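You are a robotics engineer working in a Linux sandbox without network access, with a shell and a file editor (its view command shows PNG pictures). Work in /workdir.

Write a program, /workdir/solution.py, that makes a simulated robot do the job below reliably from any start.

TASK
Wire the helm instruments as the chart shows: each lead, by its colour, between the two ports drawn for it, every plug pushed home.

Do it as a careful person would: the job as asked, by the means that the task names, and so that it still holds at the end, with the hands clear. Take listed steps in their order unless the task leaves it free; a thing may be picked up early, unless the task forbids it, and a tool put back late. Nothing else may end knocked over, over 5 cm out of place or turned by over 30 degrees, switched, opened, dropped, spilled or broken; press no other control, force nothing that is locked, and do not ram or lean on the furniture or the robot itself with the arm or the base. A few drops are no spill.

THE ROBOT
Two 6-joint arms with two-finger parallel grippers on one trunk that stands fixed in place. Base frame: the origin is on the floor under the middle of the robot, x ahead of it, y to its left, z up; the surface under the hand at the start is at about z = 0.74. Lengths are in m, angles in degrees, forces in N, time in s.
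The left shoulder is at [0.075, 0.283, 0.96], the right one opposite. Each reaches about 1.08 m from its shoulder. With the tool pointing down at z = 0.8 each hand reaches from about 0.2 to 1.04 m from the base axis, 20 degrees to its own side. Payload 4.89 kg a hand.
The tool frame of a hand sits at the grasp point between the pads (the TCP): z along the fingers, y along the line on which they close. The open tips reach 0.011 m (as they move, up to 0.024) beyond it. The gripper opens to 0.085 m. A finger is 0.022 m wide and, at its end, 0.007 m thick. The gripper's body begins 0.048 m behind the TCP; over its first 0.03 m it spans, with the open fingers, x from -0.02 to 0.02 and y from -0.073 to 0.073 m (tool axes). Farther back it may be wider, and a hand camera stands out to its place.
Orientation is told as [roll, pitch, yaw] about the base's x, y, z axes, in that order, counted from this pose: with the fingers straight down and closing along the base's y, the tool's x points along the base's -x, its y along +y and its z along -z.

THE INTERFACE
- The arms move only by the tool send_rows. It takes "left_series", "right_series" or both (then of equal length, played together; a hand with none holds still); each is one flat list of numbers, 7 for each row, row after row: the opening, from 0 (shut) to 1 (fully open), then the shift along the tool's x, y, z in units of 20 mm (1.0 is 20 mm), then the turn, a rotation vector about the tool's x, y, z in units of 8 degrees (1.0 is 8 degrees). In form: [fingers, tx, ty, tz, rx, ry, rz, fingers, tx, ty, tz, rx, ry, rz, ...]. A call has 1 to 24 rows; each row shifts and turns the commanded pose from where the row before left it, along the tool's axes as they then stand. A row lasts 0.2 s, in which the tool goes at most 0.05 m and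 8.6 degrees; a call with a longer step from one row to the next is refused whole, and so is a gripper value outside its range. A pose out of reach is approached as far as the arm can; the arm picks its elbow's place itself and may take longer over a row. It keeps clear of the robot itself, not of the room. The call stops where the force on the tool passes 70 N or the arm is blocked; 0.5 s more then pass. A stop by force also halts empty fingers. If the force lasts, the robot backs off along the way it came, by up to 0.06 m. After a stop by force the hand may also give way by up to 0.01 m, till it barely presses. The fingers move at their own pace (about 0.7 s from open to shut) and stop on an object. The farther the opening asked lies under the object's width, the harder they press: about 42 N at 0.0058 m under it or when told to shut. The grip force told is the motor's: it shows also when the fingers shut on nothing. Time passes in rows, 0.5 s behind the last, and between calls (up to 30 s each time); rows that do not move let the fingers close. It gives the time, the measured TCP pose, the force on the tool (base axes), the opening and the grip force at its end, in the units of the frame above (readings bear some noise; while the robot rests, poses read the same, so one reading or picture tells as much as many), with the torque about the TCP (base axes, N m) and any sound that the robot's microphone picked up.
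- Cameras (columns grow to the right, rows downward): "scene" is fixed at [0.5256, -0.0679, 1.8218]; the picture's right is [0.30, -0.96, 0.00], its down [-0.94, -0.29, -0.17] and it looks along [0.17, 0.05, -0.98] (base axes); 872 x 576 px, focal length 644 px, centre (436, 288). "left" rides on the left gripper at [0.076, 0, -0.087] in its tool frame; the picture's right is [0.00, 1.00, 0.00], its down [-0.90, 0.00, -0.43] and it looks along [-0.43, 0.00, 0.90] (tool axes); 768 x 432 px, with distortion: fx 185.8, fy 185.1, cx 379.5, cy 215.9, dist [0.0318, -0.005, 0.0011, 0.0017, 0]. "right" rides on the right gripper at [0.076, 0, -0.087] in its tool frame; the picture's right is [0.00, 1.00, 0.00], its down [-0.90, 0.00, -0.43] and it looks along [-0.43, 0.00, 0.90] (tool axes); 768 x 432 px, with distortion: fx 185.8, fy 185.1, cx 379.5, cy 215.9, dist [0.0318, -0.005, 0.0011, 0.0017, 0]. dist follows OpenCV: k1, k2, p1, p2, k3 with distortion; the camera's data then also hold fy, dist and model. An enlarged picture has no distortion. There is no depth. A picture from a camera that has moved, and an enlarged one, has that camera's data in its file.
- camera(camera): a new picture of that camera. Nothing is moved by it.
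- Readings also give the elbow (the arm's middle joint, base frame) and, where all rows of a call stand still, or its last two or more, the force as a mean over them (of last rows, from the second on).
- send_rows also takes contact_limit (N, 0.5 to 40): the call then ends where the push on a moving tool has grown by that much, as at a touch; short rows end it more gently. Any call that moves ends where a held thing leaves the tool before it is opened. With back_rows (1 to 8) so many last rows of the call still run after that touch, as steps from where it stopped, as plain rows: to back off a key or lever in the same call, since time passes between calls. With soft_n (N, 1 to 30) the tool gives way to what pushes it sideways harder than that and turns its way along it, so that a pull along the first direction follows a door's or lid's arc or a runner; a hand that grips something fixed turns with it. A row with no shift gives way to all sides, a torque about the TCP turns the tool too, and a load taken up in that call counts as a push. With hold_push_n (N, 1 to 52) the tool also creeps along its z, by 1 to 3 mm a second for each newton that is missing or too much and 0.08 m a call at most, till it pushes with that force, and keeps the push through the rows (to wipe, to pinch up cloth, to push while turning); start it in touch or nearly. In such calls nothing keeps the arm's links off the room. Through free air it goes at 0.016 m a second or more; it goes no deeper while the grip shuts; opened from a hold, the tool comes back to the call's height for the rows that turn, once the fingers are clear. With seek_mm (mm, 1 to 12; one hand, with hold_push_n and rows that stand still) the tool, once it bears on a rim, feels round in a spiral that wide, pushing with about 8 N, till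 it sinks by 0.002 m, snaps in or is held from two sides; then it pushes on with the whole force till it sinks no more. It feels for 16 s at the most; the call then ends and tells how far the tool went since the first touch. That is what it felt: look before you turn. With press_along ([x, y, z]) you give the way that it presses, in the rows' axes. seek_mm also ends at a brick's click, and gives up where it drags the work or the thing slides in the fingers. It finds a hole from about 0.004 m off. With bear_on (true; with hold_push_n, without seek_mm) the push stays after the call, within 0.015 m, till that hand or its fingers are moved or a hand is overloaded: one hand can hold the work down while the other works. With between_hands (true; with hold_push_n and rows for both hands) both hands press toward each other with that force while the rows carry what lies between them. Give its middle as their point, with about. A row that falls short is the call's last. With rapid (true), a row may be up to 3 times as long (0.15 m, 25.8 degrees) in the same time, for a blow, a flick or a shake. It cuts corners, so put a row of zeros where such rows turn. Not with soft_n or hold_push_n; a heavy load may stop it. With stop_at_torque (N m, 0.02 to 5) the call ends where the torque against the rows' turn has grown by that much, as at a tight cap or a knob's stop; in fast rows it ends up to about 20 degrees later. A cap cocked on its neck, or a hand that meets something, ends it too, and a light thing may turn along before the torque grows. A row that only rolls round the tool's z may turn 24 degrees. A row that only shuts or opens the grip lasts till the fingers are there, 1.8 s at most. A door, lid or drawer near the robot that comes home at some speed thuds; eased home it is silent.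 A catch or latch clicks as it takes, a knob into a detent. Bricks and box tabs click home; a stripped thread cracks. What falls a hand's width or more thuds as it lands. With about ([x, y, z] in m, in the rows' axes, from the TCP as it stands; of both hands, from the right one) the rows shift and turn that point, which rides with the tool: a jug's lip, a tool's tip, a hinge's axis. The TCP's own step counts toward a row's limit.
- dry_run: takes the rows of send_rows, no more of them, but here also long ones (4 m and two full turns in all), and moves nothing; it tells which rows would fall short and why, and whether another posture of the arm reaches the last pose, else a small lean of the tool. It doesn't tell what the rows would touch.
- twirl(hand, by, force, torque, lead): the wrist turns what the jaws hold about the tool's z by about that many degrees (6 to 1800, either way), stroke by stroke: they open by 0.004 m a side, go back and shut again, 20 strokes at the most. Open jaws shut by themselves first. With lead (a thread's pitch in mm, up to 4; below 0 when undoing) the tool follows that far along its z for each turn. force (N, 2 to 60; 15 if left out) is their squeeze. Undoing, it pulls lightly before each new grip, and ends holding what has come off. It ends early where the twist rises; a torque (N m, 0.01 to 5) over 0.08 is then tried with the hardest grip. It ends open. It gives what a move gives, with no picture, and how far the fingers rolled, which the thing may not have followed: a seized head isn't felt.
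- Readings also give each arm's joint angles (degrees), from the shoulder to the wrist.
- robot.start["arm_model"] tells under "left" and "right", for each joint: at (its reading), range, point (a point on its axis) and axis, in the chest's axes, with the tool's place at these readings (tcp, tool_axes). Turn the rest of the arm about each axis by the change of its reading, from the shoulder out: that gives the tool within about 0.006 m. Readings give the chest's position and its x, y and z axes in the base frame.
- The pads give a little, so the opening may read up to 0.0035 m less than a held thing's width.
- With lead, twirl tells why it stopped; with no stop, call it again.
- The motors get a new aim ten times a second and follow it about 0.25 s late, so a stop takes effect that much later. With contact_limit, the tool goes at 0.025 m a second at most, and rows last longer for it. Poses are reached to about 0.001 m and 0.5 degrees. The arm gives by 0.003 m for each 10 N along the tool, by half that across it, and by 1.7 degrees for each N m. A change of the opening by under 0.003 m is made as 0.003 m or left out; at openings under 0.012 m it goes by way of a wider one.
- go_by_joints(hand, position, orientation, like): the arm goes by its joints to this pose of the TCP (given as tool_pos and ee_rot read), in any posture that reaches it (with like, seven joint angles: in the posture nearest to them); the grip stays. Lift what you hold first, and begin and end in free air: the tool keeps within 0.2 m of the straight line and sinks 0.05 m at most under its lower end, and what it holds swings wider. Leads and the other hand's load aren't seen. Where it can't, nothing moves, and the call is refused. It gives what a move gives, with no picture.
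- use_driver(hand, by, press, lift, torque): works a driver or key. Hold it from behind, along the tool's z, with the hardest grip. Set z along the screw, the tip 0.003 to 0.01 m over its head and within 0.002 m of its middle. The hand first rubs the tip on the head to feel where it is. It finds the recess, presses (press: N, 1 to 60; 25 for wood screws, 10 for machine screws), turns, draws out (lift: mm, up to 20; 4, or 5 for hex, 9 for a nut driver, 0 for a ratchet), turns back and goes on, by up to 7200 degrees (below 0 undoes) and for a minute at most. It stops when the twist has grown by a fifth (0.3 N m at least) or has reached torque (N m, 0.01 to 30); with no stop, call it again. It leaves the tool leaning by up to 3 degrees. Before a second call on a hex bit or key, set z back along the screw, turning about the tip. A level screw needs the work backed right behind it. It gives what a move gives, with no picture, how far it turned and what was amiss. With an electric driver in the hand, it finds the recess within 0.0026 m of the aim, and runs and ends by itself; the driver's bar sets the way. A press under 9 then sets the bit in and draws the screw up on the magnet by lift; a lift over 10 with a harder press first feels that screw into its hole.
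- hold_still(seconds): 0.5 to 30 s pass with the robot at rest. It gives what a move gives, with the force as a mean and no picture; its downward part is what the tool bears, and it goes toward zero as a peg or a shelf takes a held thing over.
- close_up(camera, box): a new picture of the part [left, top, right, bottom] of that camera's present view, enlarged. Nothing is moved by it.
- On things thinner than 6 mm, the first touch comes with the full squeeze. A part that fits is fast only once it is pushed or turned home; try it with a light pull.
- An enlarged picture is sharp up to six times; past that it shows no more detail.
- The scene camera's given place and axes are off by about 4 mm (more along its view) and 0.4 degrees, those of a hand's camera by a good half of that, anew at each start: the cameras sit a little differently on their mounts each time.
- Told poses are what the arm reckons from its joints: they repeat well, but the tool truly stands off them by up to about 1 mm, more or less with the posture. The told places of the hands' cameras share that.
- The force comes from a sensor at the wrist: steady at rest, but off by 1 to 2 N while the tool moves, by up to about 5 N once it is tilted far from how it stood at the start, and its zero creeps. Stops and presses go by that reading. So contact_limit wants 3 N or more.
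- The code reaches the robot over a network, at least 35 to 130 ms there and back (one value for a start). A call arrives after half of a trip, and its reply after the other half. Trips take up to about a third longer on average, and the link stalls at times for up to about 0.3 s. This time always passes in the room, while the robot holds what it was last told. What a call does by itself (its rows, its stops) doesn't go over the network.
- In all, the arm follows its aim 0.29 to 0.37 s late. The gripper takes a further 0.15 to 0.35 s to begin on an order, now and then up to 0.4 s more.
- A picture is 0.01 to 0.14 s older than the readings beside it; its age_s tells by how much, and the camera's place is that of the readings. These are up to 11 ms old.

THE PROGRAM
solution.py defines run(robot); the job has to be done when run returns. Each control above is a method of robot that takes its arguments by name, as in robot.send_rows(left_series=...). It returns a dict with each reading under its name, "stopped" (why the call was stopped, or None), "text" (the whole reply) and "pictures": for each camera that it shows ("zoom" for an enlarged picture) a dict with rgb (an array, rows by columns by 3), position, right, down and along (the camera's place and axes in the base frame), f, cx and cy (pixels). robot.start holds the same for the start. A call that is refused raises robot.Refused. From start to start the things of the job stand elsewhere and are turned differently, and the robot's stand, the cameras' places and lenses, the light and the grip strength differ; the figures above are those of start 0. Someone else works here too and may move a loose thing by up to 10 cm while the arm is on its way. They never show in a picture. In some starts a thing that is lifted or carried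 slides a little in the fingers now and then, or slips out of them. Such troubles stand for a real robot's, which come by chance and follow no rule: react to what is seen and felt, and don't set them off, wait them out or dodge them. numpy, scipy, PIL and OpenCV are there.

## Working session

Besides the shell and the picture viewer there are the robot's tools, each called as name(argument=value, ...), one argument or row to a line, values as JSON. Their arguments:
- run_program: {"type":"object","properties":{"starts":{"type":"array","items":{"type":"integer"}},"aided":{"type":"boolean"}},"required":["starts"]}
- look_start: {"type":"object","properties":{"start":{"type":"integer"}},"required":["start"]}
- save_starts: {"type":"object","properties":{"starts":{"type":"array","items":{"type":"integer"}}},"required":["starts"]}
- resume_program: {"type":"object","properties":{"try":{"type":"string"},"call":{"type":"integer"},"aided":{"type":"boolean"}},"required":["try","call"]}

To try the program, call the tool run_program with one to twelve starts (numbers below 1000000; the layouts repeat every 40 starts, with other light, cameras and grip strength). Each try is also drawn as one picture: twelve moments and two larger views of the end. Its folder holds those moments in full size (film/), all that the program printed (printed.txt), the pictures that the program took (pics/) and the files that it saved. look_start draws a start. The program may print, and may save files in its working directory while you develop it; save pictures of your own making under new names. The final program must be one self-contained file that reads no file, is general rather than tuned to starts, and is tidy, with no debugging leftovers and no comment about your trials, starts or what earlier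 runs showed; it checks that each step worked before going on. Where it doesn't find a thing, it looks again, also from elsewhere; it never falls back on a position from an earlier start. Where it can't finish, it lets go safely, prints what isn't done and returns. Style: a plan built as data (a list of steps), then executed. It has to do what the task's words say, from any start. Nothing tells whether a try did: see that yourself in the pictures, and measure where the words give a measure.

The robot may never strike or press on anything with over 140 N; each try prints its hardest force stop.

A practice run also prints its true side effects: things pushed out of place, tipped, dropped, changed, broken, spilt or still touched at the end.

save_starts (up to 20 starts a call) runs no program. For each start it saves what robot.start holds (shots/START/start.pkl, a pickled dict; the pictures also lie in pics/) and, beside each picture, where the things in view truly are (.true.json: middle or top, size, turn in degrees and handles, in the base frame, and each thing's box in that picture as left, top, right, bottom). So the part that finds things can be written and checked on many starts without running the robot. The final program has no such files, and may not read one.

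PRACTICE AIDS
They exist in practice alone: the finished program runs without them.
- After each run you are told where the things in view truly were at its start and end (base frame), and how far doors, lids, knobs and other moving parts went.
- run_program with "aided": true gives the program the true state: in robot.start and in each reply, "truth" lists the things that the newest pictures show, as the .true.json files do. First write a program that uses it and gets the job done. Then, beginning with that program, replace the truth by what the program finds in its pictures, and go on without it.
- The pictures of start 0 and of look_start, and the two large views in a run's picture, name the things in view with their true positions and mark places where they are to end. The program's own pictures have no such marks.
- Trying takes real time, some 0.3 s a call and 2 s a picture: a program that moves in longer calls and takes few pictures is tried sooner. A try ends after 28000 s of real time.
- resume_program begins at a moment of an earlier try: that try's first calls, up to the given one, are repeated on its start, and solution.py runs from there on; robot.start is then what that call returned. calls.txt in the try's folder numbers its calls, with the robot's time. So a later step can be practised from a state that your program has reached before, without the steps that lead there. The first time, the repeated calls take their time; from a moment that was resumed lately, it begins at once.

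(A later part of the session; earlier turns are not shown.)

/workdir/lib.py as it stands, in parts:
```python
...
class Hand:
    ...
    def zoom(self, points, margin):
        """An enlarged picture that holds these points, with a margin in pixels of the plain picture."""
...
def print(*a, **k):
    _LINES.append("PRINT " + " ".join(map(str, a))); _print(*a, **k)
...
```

run_program(
  starts=[219,340,462,505,667,748,830,913,1034,1156,1238,1322],
)

```text
start 219: the program ran to its end; ended at 747 s after 349 calls; force stops 0; side effects: none; picture: runs/015_start219/film.png
truly, at the start (base frame, m): red instrument lead middle [0.558, -0.032, 0.755]; red instrument plug middle [0.56, 0.252, 0.76], turned 1.0 degrees; red instrument plug middle [0.557, -0.317, 0.76], turned 1.0 degrees; yellow instrument lead middle [0.603, 0.058, 0.755]; yellow instrument plug middle [0.606, 0.342, 0.76], turned 1.0 degrees; yellow instrument plug middle [0.603, -0.227, 0.76], turned 1.0 degrees; blue instrument lead middle [0.648, -0.013, 0.755]; blue instrument plug middle [0.65, 0.272, 0.76], turned 1.0 degrees; blue instrument plug middle [0.647, -0.297, 0.76], turned 1.0 degrees; green instrument lead middle [0.694, 0.077, 0.755]; green instrument plug middle [0.696, 0.361, 0.76], turned 1.0 degrees; green instrument plug middle [0.693, -0.208, 0.76], turned 1.0 degrees; helm instrument board middle [0.699, 0.027, 0.803], turned -90.0 degrees
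truly, at the end (base frame, m): red instrument lead middle [0.659, 0.177, 0.771]; red instrument plug middle [0.773, 0.371, 0.797], turned -110.0 degrees; red instrument plug middle [0.77, 0.023, 0.797], turned 90.0 degrees; yellow instrument lead middle [0.666, -0.104, 0.772]; yellow instrument plug middle [0.771, 0.077, 0.797], turned -65.0 degrees; yellow instrument plug middle [0.768, -0.315, 0.797], turned -94.0 degrees; blue instrument lead middle [0.675, -0.06, 0.77]; blue instrument plug middle [0.77, -0.03, 0.797], turned -106.0 degrees; blue instrument plug middle [0.768, -0.226, 0.797], turned -97.0 degrees; green instrument lead middle [0.65, 0.005, 0.771]; green instrument plug middle [0.771, 0.168, 0.797], turned -44.0 degrees; green instrument plug middle [0.769, -0.085, 0.797], turned 99.0 degrees
truly, parts that move: watermaker seacock turns from 0 (shut) to 90 (open) degrees: -0 at the start, -0 to -0 on the way, -0 at the end
All leads are wired.

start 340: the program ran to its end; ended at 756 s after 352 calls; force stops 0; side effects: none; picture: runs/015_start340/film.png
truly, at the start (base frame, m): red instrument lead middle [0.56, -0.036, 0.755]; red instrument plug middle [0.566, 0.249, 0.76], turned 0.0 degrees; red instrument plug middle [0.554, -0.32, 0.76], turned 0.0 degrees; yellow instrument lead middle [0.607, 0.054, 0.755]; yellow instrument plug middle [0.614, 0.338, 0.76], turned 0.0 degrees; yellow instrument plug middle [0.601, -0.231, 0.76], turned 0.0 degrees; blue instrument lead middle [0.65, -0.018, 0.755]; blue instrument plug middle [0.657, 0.267, 0.76], turned 0.0 degrees; blue instrument plug middle [0.645, -0.302, 0.76], turned 0.0 degrees; green instrument lead middle [0.698, 0.071, 0.755]; green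 instrument plug middle [0.704, 0.356, 0.76], turned 0.0 degrees; green instrument plug middle [0.692, -0.213, 0.76], turned 0.0 degrees
truly, at the end (base frame, m): red instrument lead middle [0.665, 0.171, 0.771]; red instrument plug middle [0.781, 0.364, 0.797], turned -109.0 degrees; red instrument plug middle [0.773, 0.017, 0.797], turned -74.0 degrees; yellow instrument lead middle [0.666, -0.11, 0.772]; yellow instrument plug middle [0.774, 0.07, 0.797], turned -58.0 degrees; yellow instrument plug middle [0.765, -0.322, 0.797], turned -96.0 degrees; blue instrument lead middle [0.677, -0.066, 0.77]; blue instrument plug middle [0.772, -0.037, 0.797], turned -103.0 degrees; blue instrument plug middle [0.767, -0.233, 0.797], turned -98.0 degrees; green instrument lead middle [0.653, -0.001, 0.771]; green instrument plug middle [0.776, 0.161, 0.797], turned -77.0 degrees; green instrument plug middle [0.771, -0.092, 0.797], turned 102.0 degrees
truly, parts that move: watermaker seacock turns from 0 (shut) to 90 (open) degrees: -0 at the start, -0 to -0 on the way, -0 at the end
All leads are wired.

start 462: the program ran to its end; ended at 777 s after 360 calls; force stops 0; side effects: none; picture: runs/015_start462/film.png
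truly, at the start (base frame, m): red instrument lead middle [0.611, -0.021, 0.755]; red instrument plug middle [0.615, 0.264, 0.76], turned 0.0 degrees; red instrument plug middle [0.606, -0.305, 0.76], turned 0.0 degrees; yellow instrument lead middle [0.657, 0.069, 0.755]; yellow instrument plug middle [0.662, 0.353, 0.76], turned 0.0 degrees; yellow instrument plug middle [0.653, -0.216, 0.76], turned 0.0 degrees; blue instrument lead middle [0.7, -0.003, 0.755]; blue instrument plug middle [0.706, 0.282, 0.76], turned 0.0 degrees; blue instrument plug middle [0.697, -0.287, 0.76], turned 0.0 degrees; green instrument lead middle [0.747, 0.087, 0.755]; green instrument plug middle [0.752, 0.371, 0.76], turned 0.0 degrees; green instrument plug middle [0.743, -0.198, 0.76], turned 0.0 degrees; helm instrument board middle [0.752, 0.037, 0.803], turned -91.0 degrees
truly, at the end (base frame, m): red instrument lead middle [0.714, 0.186, 0.771]; red instrument plug middle [0.829, 0.38, 0.797], turned -94.0 degrees; red instrument plug middle [0.823, 0.033, 0.797], turned -14.0 degrees; yellow instrument lead middle [0.717, -0.094, 0.772]; yellow instrument plug middle [0.824, 0.086, 0.797], turned -44.0 degrees; yellow instrument plug middle [0.817, -0.306, 0.797], turned -94.0 degrees; blue instrument lead middle [0.727, -0.05, 0.77]; blue instrument plug middle [0.822, -0.021, 0.797], turned -117.0 degrees; blue instrument plug middle [0.819, -0.217, 0.797], turned -97.0 degrees; green instrument lead middle [0.703, 0.015, 0.771]; green instrument plug middle [0.826, 0.177, 0.797], turned -73.0 degrees; green instrument plug middle [0.821, -0.076, 0.797], turned 99.0 degrees
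truly, parts that move: watermaker seacock turns from 0 (shut) to 90 (open) degrees: -0 at the start, -0 to -0 on the way, -0 at the end
All leads are wired.

start 505: the program ran to its end; ended at 754 s after 343 calls; force stops 0; side effects: none; picture: runs/015_start505/film.png
truly, at the start (base frame, m): red instrument lead middle [0.573, -0.062, 0.755]; red instrument plug middle [0.569, 0.223, 0.76], turned 2.0 degrees; red instrument plug middle [0.577, -0.346, 0.76], turned 2.0 degrees; yellow instrument lead middle [0.617, 0.029, 0.755]; yellow instrument plug middle [0.613, 0.313, 0.76], turned 2.0 degrees; yellow instrument plug middle [0.621, -0.255, 0.76], turned 2.0 degrees; blue instrument lead middle [0.663, -0.041, 0.755]; blue instrument plug middle [0.659, 0.244, 0.76], turned 2.0 degrees; blue instrument plug middle [0.667, -0.325, 0.76], turned 2.0 degrees; green instrument lead middle [0.707, 0.05, 0.755]; green instrument plug middle [0.703, 0.335, 0.76], turned 2.0 degrees; green instrument plug middle [0.711, -0.234, 0.76], turned 2.0 degrees; helm instrument board middle [0.713, 0.0, 0.803], turned -89.0 degrees
truly, at the end (base frame, m): red instrument lead middle [0.67, 0.149, 0.771]; red instrument plug middle [0.779, 0.346, 0.797], turned -103.0 degrees; red instrument plug middle [0.784, -0.002, 0.797], turned -82.0 degrees; yellow instrument lead middle [0.682, -0.132, 0.772]; yellow instrument plug middle [0.783, 0.051, 0.797], turned -63.0 degrees; yellow instrument plug middle [0.788, -0.341, 0.797], turned -94.0 degrees; blue instrument lead middle [0.691, -0.088, 0.77]; blue instrument plug middle [0.785, -0.056, 0.797], turned 98.0 degrees; blue instrument plug middle [0.787, -0.252, 0.796], turned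 -100.0 degrees; green instrument lead middle [0.664, -0.023, 0.771]; green instrument plug middle [0.782, 0.142, 0.797], turned -72.0 degrees; green instrument plug middle [0.785, -0.111, 0.797], turned 102.0 degrees
truly, parts that move: watermaker seacock turns from 0 (shut) to 90 (open) degrees: -0 at the start, -0 to -0 on the way, -0 at the end
All leads are wired.

start 667: the program ran to its end; ended at 727 s after 363 calls; force stops 0; side effects: none; picture: runs/015_start667/film.png
truly, at the start (base frame, m): red instrument lead middle [0.58, -0.06, 0.755]; red instrument plug middle [0.579, 0.224, 0.76], turned 1.0 degrees; red instrument plug middle [0.58, -0.345, 0.76], turned 1.0 degrees; yellow instrument lead middle [0.624, 0.03, 0.755]; yellow instrument plug middle [0.625, 0.314, 0.76], turned 1.0 degrees; yellow instrument plug middle [0.626, -0.255, 0.76], turned 1.0 degrees; blue instrument lead middle [0.669, -0.04, 0.755]; blue instrument plug middle [0.669, 0.244, 0.76], turned 1.0 degrees; blue instrument plug middle [0.67, -0.325, 0.76], turned 1.0 degrees; green instrument lead middle [0.715, 0.05, 0.755]; green instrument plug middle [0.715, 0.334, 0.76], turned 2.0 degrees; green instrument plug middle [0.716, -0.235, 0.76], turned 1.0 degrees
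truly, at the end (base frame, m): red instrument lead middle [0.679, 0.149, 0.771]; red instrument plug middle [0.791, 0.344, 0.797], turned -100.0 degrees; red instrument plug middle [0.792, -0.003, 0.797], turned -95.0 degrees; yellow instrument lead middle [0.688, -0.13, 0.772]; yellow instrument plug middle [0.791, 0.05, 0.797], turned -64.0 degrees; yellow instrument plug middle [0.792, -0.342, 0.797], turned -95.0 degrees; blue instrument lead middle [0.696, -0.088, 0.77]; blue instrument plug middle [0.791, -0.057, 0.797], turned -100.0 degrees; blue instrument plug middle [0.791, -0.253, 0.796], turned -99.0 degrees; green instrument lead middle [0.671, -0.023, 0.771]; green instrument plug middle [0.791, 0.141, 0.797], turned -72.0 degrees; green instrument plug middle [0.791, -0.112, 0.797], turned 103.0 degrees
truly, parts that move: watermaker seacock turns from 0 (shut) to 90 (open) degrees: -0 at the start, -0 to -0 on the way, -0 at the end
All leads are wired.

start 748: the program ran to its end; ended at 723 s after 339 calls; force stops 0; side effects: none; picture: runs/015_start748/film.png
truly, at the start (base frame, m): red instrument lead middle [0.671, -0.04, 0.755]; red instrument plug middle [0.665, 0.245, 0.76], turned 2.0 degrees; red instrument plug middle [0.677, -0.324, 0.76], turned 2.0 degrees; yellow instrument lead middle [0.713, 0.051, 0.755]; yellow instrument plug middle [0.708, 0.335, 0.76], turned 2.0 degrees; yellow instrument plug middle [0.72, -0.233, 0.76], turned 2.0 degrees; blue instrument lead middle [0.76, -0.018, 0.755]; blue instrument plug middle [0.754, 0.266, 0.76], turned 2.0 degrees; blue instrument plug middle [0.767, -0.303, 0.76], turned 2.0 degrees; green instrument lead middle [0.803, 0.073, 0.755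]; green instrument plug middle [0.798, 0.357, 0.76], turned 3.0 degrees; green instrument plug middle [0.81, -0.212, 0.76], turned 2.0 degrees
truly, at the end (base frame, m): red instrument lead middle [0.766, 0.172, 0.77]; red instrument plug middle [0.874, 0.369, 0.797], turned -94.0 degrees; red instrument plug middle [0.881, 0.021, 0.797], turned 79.0 degrees; yellow instrument lead middle [0.78, -0.111, 0.771]; yellow instrument plug middle [0.88, 0.075, 0.797], turned -62.0 degrees; yellow instrument plug middle [0.888, -0.318, 0.797], turned -90.0 degrees; blue instrument lead middle [0.792, -0.064, 0.77]; blue instrument plug middle [0.882, -0.032, 0.797], turned -94.0 degrees; blue instrument plug middle [0.886, -0.228, 0.797], turned -146.0 degrees; green instrument lead middle [0.762, -0.001, 0.771]; green instrument plug middle [0.878, 0.166, 0.796], turned -78.0 degrees; green instrument plug middle [0.883, -0.087, 0.797], turned 102.0 degrees
truly, parts that move: watermaker seacock turns from 0 (shut) to 90 (open) degrees: -0 at the start, -0 to -0 on the way, -0 at the end
All leads are wired.

start 830: the program ran to its end; ended at 733 s after 345 calls; force stops 0; side effects: none; picture: runs/015_start830/film.png
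truly, at the start (base frame, m): red instrument lead middle [0.566, -0.017, 0.755]; red instrument plug middle [0.56, 0.268, 0.76], turned 2.0 degrees; red instrument plug middle [0.572, -0.301, 0.76], turned 2.0 degrees; yellow instrument lead middle [0.609, 0.074, 0.755]; yellow instrument plug middle [0.604, 0.358, 0.76], turned 2.0 degrees; yellow instrument plug middle [0.615, -0.211, 0.76], turned 2.0 degrees; blue instrument lead middle [0.655, 0.004, 0.755]; blue instrument plug middle [0.65, 0.289, 0.76], turned 2.0 degrees; blue instrument plug middle [0.662, -0.28, 0.76], turned 2.0 degrees; green instrument lead middle [0.699, 0.095, 0.755]; green instrument plug middle [0.693, 0.38, 0.76], turned 2.0 degrees; green instrument plug middle [0.705, -0.189, 0.76], turned 2.0 degrees; helm instrument board middle [0.705, 0.046, 0.803], turned -89.0 degrees
truly, at the end (base frame, m): red instrument lead middle [0.661, 0.195, 0.771]; red instrument plug middle [0.77, 0.392, 0.797], turned -115.0 degrees; red instrument plug middle [0.776, 0.044, 0.797], turned -90.0 degrees; yellow instrument lead middle [0.676, -0.085, 0.772]; yellow instrument plug middle [0.775, 0.098, 0.797], turned -71.0 degrees; yellow instrument plug middle [0.783, -0.295, 0.797], turned -93.0 degrees; blue instrument lead middle [0.686, -0.044, 0.77]; blue instrument plug middle [0.777, -0.01, 0.797], turned -97.0 degrees; blue instrument plug middle [0.781, -0.206, 0.797], turned -116.0 degrees; green instrument lead middle [0.657, 0.023, 0.771]; green instrument plug middle [0.773, 0.189, 0.797], turned -74.0 degrees; green instrument plug middle [0.778, -0.065, 0.797], turned 103.0 degrees
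truly, parts that move: watermaker seacock turns from 0 (shut) to 90 (open) degrees: -0 at the start, -0 to -0 on the way, -0 at the end
All leads are wired.

start 913: the program ran to its end; ended at 740 s after 346 calls; force stops 0; side effects: none; picture: runs/015_start913/film.png
truly, at the start (base frame, m): red instrument lead middle [0.667, -0.079, 0.755]; red instrument plug middle [0.668, 0.205, 0.76], turned 1.0 degrees; red instrument plug middle [0.666, -0.364, 0.76], turned 1.0 degrees; yellow instrument lead middle [0.712, 0.011, 0.755]; yellow instrument plug middle [0.714, 0.295, 0.76], turned 1.0 degrees; yellow instrument plug middle [0.712, -0.274, 0.76], turned 1.0 degrees; blue instrument lead middle [0.757, -0.06, 0.755]; blue instrument plug middle [0.758, 0.225, 0.76], turned 1.0 degrees; blue instrument plug middle [0.756, -0.344, 0.76], turned 1.0 degrees; green instrument lead middle [0.802, 0.03, 0.755]; green instrument plug middle [0.804, 0.314, 0.76], turned 1.0 degrees; green instrument plug middle [0.802, -0.255, 0.76], turned 1.0 degrees
truly, at the end (base frame, m): red instrument lead middle [0.768, 0.129, 0.771]; red instrument plug middle [0.88, 0.324, 0.797], turned -97.0 degrees; red instrument plug middle [0.878, -0.024, 0.797], turned 81.0 degrees; yellow instrument lead middle [0.774, -0.153, 0.771]; yellow instrument plug middle [0.879, 0.03, 0.797], turned -46.0 degrees; yellow instrument plug middle [0.877, -0.362, 0.797], turned -93.0 degrees; blue instrument lead middle [0.786, -0.108, 0.77]; blue instrument plug middle [0.878, -0.077, 0.797], turned 149.0 degrees; blue instrument plug middle [0.878, -0.273, 0.797], turned -99.0 degrees; green instrument lead middle [0.76, -0.042, 0.771]; green instrument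 plug middle [0.879, 0.121, 0.797], turned -52.0 degrees; green instrument plug middle [0.878, -0.132, 0.797], turned 99.0 degrees
truly, parts that move: watermaker seacock turns from 0 (shut) to 90 (open) degrees: -0 at the start, -0 to -0 on the way, -0 at the end
All leads are wired.

start 1034: the program ran to its end; ended at 783 s after 381 calls; force stops 0; side effects: none; picture: runs/015_start1034/film.png
truly, at the start (base frame, m): red instrument lead middle [0.611, -0.061, 0.755]; red instrument plug middle [0.607, 0.223, 0.76], turned 2.0 degrees; red instrument plug middle [0.616, -0.345, 0.76], turned 2.0 degrees; yellow instrument lead middle [0.654, 0.03, 0.755]; yellow instrument plug middle [0.651, 0.314, 0.76], turned 2.0 degrees; yellow instrument plug middle [0.659, -0.255, 0.76], turned 2.0 degrees; blue instrument lead middle [0.7, -0.04, 0.755]; blue instrument plug middle [0.697, 0.245, 0.76], turned 2.0 degrees; blue instrument plug middle [0.705, -0.324, 0.76], turned 2.0 degrees; green instrument lead middle [0.745, 0.051, 0.755]; green instrument plug middle [0.741, 0.335, 0.76], turned 2.0 degrees; green instrument plug middle [0.749, -0.234, 0.76], turned 2.0 degrees
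truly, at the end (base frame, m): red instrument lead middle [0.708, 0.149, 0.771]; red instrument plug middle [0.818, 0.346, 0.797], turned -162.0 degrees; red instrument plug middle [0.822, -0.001, 0.797], turned 81.0 degrees; yellow instrument lead middle [0.718, -0.132, 0.77]; yellow instrument plug middle [0.822, 0.052, 0.797], turned -75.0 degrees; yellow instrument plug middle [0.827, -0.34, 0.797], turned -94.0 degrees; blue instrument lead middle [0.73, -0.088, 0.77]; blue instrument plug middle [0.823, -0.055, 0.797], turned 169.0 degrees; blue instrument plug middle [0.826, -0.251, 0.797], turned -97.0 degrees; green instrument lead middle [0.703, -0.022, 0.771]; green instrument plug middle [0.82, 0.143, 0.796], turned -69.0 degrees; green instrument plug middle [0.824, -0.11, 0.797], turned 102.0 degrees
truly, parts that move: watermaker seacock turns from 0 (shut) to 90 (open) degrees: -0 at the start, -0 to -0 on the way, -0 at the end
Trouble: the yellow plug is not home in PLOTTER GPS.
All leads are wired.

start 1156: the program ran to its end; ended at 726 s after 345 calls; force stops 0; side effects: none; picture: runs/015_start1156/film.png
truly, at the start (base frame, m): red instrument lead middle [0.613, -0.114, 0.755]; red instrument plug middle [0.612, 0.17, 0.76], turned 1.0 degrees; red instrument plug middle [0.615, -0.399, 0.76], turned 1.0 degrees; yellow instrument lead middle [0.658, -0.024, 0.755]; yellow instrument plug middle [0.657, 0.26, 0.76], turned 1.0 degrees; yellow instrument plug middle [0.659, -0.309, 0.76], turned 1.0 degrees; blue instrument lead middle [0.703, -0.094, 0.755]; blue instrument plug middle [0.702, 0.19, 0.76], turned 1.0 degrees; blue instrument plug middle [0.705, -0.378, 0.76], turned 1.0 degrees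; green instrument lead middle [0.748, -0.004, 0.755]; green instrument plug middle [0.747, 0.281, 0.76], turned 2.0 degrees; green instrument plug middle [0.749, -0.288, 0.76], turned 1.0 degrees; helm instrument board middle [0.753, -0.054, 0.803], turned -90.0 degrees
truly, at the end (base frame, m): red instrument lead middle [0.712, 0.095, 0.771]; red instrument plug middle [0.824, 0.291, 0.797], turned -107.0 degrees; red instrument plug middle [0.825, -0.057, 0.797], turned -98.0 degrees; yellow instrument lead middle [0.721, -0.185, 0.772]; yellow instrument plug middle [0.825, -0.003, 0.797], turned -82.0 degrees; yellow instrument plug middle [0.825, -0.396, 0.797], turned -94.0 degrees; blue instrument lead middle [0.73, -0.142, 0.77]; blue instrument plug middle [0.825, -0.111, 0.797], turned -102.0 degrees; blue instrument plug middle [0.825, -0.307, 0.797], turned -97.0 degrees; green instrument lead middle [0.704, -0.077, 0.771]; green instrument plug middle [0.824, 0.088, 0.797], turned -73.0 degrees; green instrument plug middle [0.825, -0.165, 0.797], turned 100.0 degrees
truly, parts that move: watermaker seacock turns from 0 (shut) to 90 (open) degrees: -0 at the start, -0 to -0 on the way, -0 at the end
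All leads are wired.

start 1238: the program ran to its end; ended at 712 s after 339 calls; force stops 0; side effects: none; picture: runs/015_start1238/film.png
truly, at the start (base frame, m): red instrument lead middle [0.58, -0.16, 0.755]; red instrument plug middle [0.579, 0.124, 0.76], turned 1.0 degrees; red instrument plug middle [0.58, -0.445, 0.76], turned 1.0 degrees; yellow instrument lead middle [0.624, -0.07, 0.755]; yellow instrument plug middle [0.624, 0.214, 0.76], turned 1.0 degrees; yellow instrument plug middle [0.625, -0.355, 0.76], turned 1.0 degrees; blue instrument lead middle [0.669, -0.14, 0.755]; blue instrument plug middle [0.669, 0.144, 0.76], turned 1.0 degrees; blue instrument plug middle [0.67, -0.425, 0.76], turned 1.0 degrees; green instrument lead middle [0.715, -0.05, 0.755]; green instrument plug middle [0.715, 0.234, 0.76], turned 2.0 degrees; green instrument plug middle [0.715, -0.335, 0.76], turned 1.0 degrees; helm instrument board middle [0.72, -0.1, 0.803], turned -90.0 degrees
truly, at the end (base frame, m): red instrument lead middle [0.68, 0.049, 0.771]; red instrument plug middle [0.791, 0.244, 0.797], turned -122.0 degrees; red instrument plug middle [0.791, -0.104, 0.797], turned -74.0 degrees; yellow instrument lead middle [0.687, -0.231, 0.772]; yellow instrument plug middle [0.791, -0.05, 0.797], turned -38.0 degrees; yellow instrument plug middle [0.791, -0.442, 0.797], turned -94.0 degrees; blue instrument lead middle [0.698, -0.189, 0.77]; blue instrument plug middle [0.791, -0.157, 0.797], turned -101.0 degrees; blue instrument plug middle [0.791, -0.354, 0.797], turned -99.0 degrees; green instrument lead middle [0.671, -0.123, 0.771]; green instrument plug middle [0.791, 0.041, 0.797], turned -72.0 degrees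; green instrument plug middle [0.791, -0.212, 0.797], turned 101.0 degrees
truly, parts that move: watermaker seacock turns from 0 (shut) to 90 (open) degrees: -0 at the start, -0 to -0 on the way, -0 at the end
All leads are wired.

start 1322: the program ran to its end; ended at 740 s after 343 calls; force stops 0; side effects: none; picture: runs/015_start1322/film.png
truly, at the start (base frame, m): red instrument lead middle [0.662, -0.162, 0.755]; red instrument plug middle [0.659, 0.123, 0.76], turned 2.0 degrees; red instrument plug middle [0.665, -0.446, 0.76], turned 2.0 degrees; yellow instrument lead middle [0.706, -0.071, 0.755]; yellow instrument plug middle [0.704, 0.213, 0.76], turned 2.0 degrees; yellow instrument plug middle [0.709, -0.356, 0.76], turned 2.0 degrees; blue instrument lead middle [0.751, -0.141, 0.755]; blue instrument plug middle [0.749, 0.143, 0.76], turned 2.0 degrees; blue instrument plug middle [0.754, -0.426, 0.76], turned 2.0 degrees; green instrument lead middle [0.796, -0.051, 0.755]; green instrument plug middle [0.794, 0.234, 0.76], turned 2.0 degrees; green instrument plug middle [0.799, -0.335, 0.76], turned 1.0 degrees
truly, at the end (base frame, m): red instrument lead middle [0.76, 0.048, 0.771]; red instrument plug middle [0.87, 0.244, 0.797], turned -93.0 degrees; red instrument plug middle [0.873, -0.104, 0.797], turned -71.0 degrees; yellow instrument lead middle [0.771, -0.231, 0.77]; yellow instrument plug middle [0.872, -0.05, 0.797], turned -63.0 degrees; yellow instrument plug middle [0.875, -0.442, 0.797], turned -94.0 degrees; blue instrument lead middle [0.783, -0.189, 0.772]; blue instrument plug middle [0.873, -0.157, 0.797], turned 172.0 degrees; blue instrument plug middle [0.875, -0.353, 0.797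], turned 109.0 degrees; green instrument lead middle [0.754, -0.124, 0.771]; green instrument plug middle [0.872, 0.041, 0.797], turned -72.0 degrees; green instrument plug middle [0.874, -0.212, 0.797], turned 103.0 degrees
truly, parts that move: watermaker seacock turns from 0 (shut) to 90 (open) degrees: -0 at the start, -0 to -0 on the way, -0 at the end
All leads are wired.
```

```bash
cd /workdir && ls runs/015_start1034 runs/015_start1034/film; ls runs/015_start1034/pics | tail -8; cat > tmp/verify.py <<'E'
import numpy as np
# true end places (mm) as reported: red, red, yellow, yellow, blue, blue, green, green
T={219:[773,371,770,23,771,77,768,-315,770,-30,768,-226,771,168,769,-85],
340:[781,364,773,17,774,70,765,-322,772,-37,767,-233,776,161,771,-92],
462:[829,380,823,33,824,86,817,-306,822,-21,819,-217,826,177,821,-76],
505:[779,346,784,-2,783,51,788,-341,785,-56,787,-252,782,142,785,-111],
667:[791,344,792,-3,791,50,792,-342,791,-57,791,-253,791,141,791,-112],
748:[874,369,881,21,880,75,888,-318,882,-32,886,-228,878,166,883,-87],
830:[770,392,776,44,775,98,783,-295,777,-10,781,-206,773,189,778,-65],
913:[880,324,878,-24,879,30,877,-362,878,-77,878,-273,879,121,878,-132],
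1034:[818,346,822,-1,822,52,827,-340,823,-55,826,-251,820,143,824,-110],
1156:[824,291,825,-57,825,-3,825,-396,825,-111,825,-307,824,88,825,-165],
1238:[791,244,791,-104,791,-50,791,-442,791,-157,791,-354,791,41,791,-212],
1322:[870,244,873,-104,872,-50,875,-442,873,-157,875,-353,872,41,874,-212]}
# red lead's middle at the start: fixes the board's place
S={219:558,340:560,462:611,505:573,667:580,748:671,830:566,913:667,1034:611,1156:613,1238:580,1322:662}
Y=np.array([344.1,-2.5,50.8,-343,-57,-253.3,141.8,-111])
for s,v in T.items():
    p=np.reshape(v,(8,2)); a=np.polyfit(Y,p[:,0],1); dy=p[:,1]-Y
    print(s,'off the line',np.abs(p[:,0]-np.polyval(a,Y)).max().round(1),'spacing',np.abs(dy-dy.mean()).max().round(1),'row beyond red lead',(np.polyval(a,-60)-S[s]).round(1))
E
python3 tmp/verify.py; python3 - <<'E'
import cv2,glob,numpy as np
ims=[]
for d in sorted(glob.glob('/workdir/runs/015_*')):
    im=cv2.imread(sorted(glob.glob(d+'/film/*'))[-1]); print(sorted(glob.glob(d+'/film/*'))[-1][14:],im.shape)
E
```

```text
runs/015_start1034:
calls.txt
film
film.png
pics
printed.txt
solution.py

runs/015_start1034/film:
00_0s.png
01_26s.png
02_68s.png
03_94s.png
04_129s.png
05_184s.png
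06_231s.png
07_324s.png
08_412s.png
09_511s.png
10_710s.png
11_783s.png
420_zoom.json
420_zoom.png
423_zoom.json
423_zoom.png
426_zoom.json
426_zoom.png
429_zoom.json
429_zoom.png
219 off the line 0.4 spacing 1.4 row beyond red lead 211.8
340 off the line 0.5 spacing 1.2 row beyond red lead 211.7
462 off the line 0.4 spacing 1.2 row beyond red lead 211.1
505 off the line 0.5 spacing 1.1 row beyond red lead 211.5
667 off the line 0.8 spacing 1.2 row beyond red lead 211.3
748 off the line 0.2 spacing 1.0 row beyond red lead 211.1
830 off the line 0.5 spacing 1.1 row beyond red lead 211.2
913 off the line 0.5 spacing 1.4 row beyond red lead 211.3
1034 off the line 0.4 spacing 1.2 row beyond red lead 212.2
1156 off the line 0.5 spacing 0.8 row beyond red lead 211.8
1238 off the line 0.0 spacing 1.5 row beyond red lead 211.0
1322 off the line 0.4 spacing 1.4 row beyond red lead 211.2
015_start1034/film/11_783s.png (400, 640, 3)
015_start1156/film/11_726s.png (400, 640, 3)
015_start1238/film/11_712s.png (400, 640, 3)
015_start1322/film/11_740s.png (400, 640, 3)
015_start219/film/11_747s.png (400, 640, 3)
015_start340/film/11_756s.png (400, 640, 3)
015_start462/film/11_777s.png (400, 640, 3)
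015_start505/film/11_754s.png (400, 640, 3)
015_start667/film/11_727s.png (400, 640, 3)
015_start748/film/11_723s.png (400, 640, 3)
015_start830/film/11_733s.png (400, 640, 3)
015_start913/film/11_740s.png (400, 640, 3)
```

```bash
cd /workdir && python3 - <<'E'
import cv2,glob,numpy as np
ims=[]
for d in sorted(glob.glob('/workdir/runs/015_*')):
    im=cv2.imread(sorted(glob.glob(d+'/film/*'))[-1]); im=cv2.resize(im,(560,350),interpolation=cv2.INTER_AREA)
    cv2.putText(im,d.split('_')[-1],(5,340),0,0.7,(255,255,255),2); ims.append(im)
cv2.imwrite('tmp/a.png',np.vstack([np.hstack(ims[i:i+3]) for i in range(0,12,3)]))
z=[cv2.resize(cv2.imread(f),(400,226),interpolation=cv2.INTER_AREA) for f in sorted(glob.glob('runs/015_start1034/pics/*zoom.png'))[-8:]]
cv2.imwrite('tmp/b.png',np.vstack([np.hstack(z[:4]),np.hstack(z[4:])]))
E
```

```text
(no output)
```

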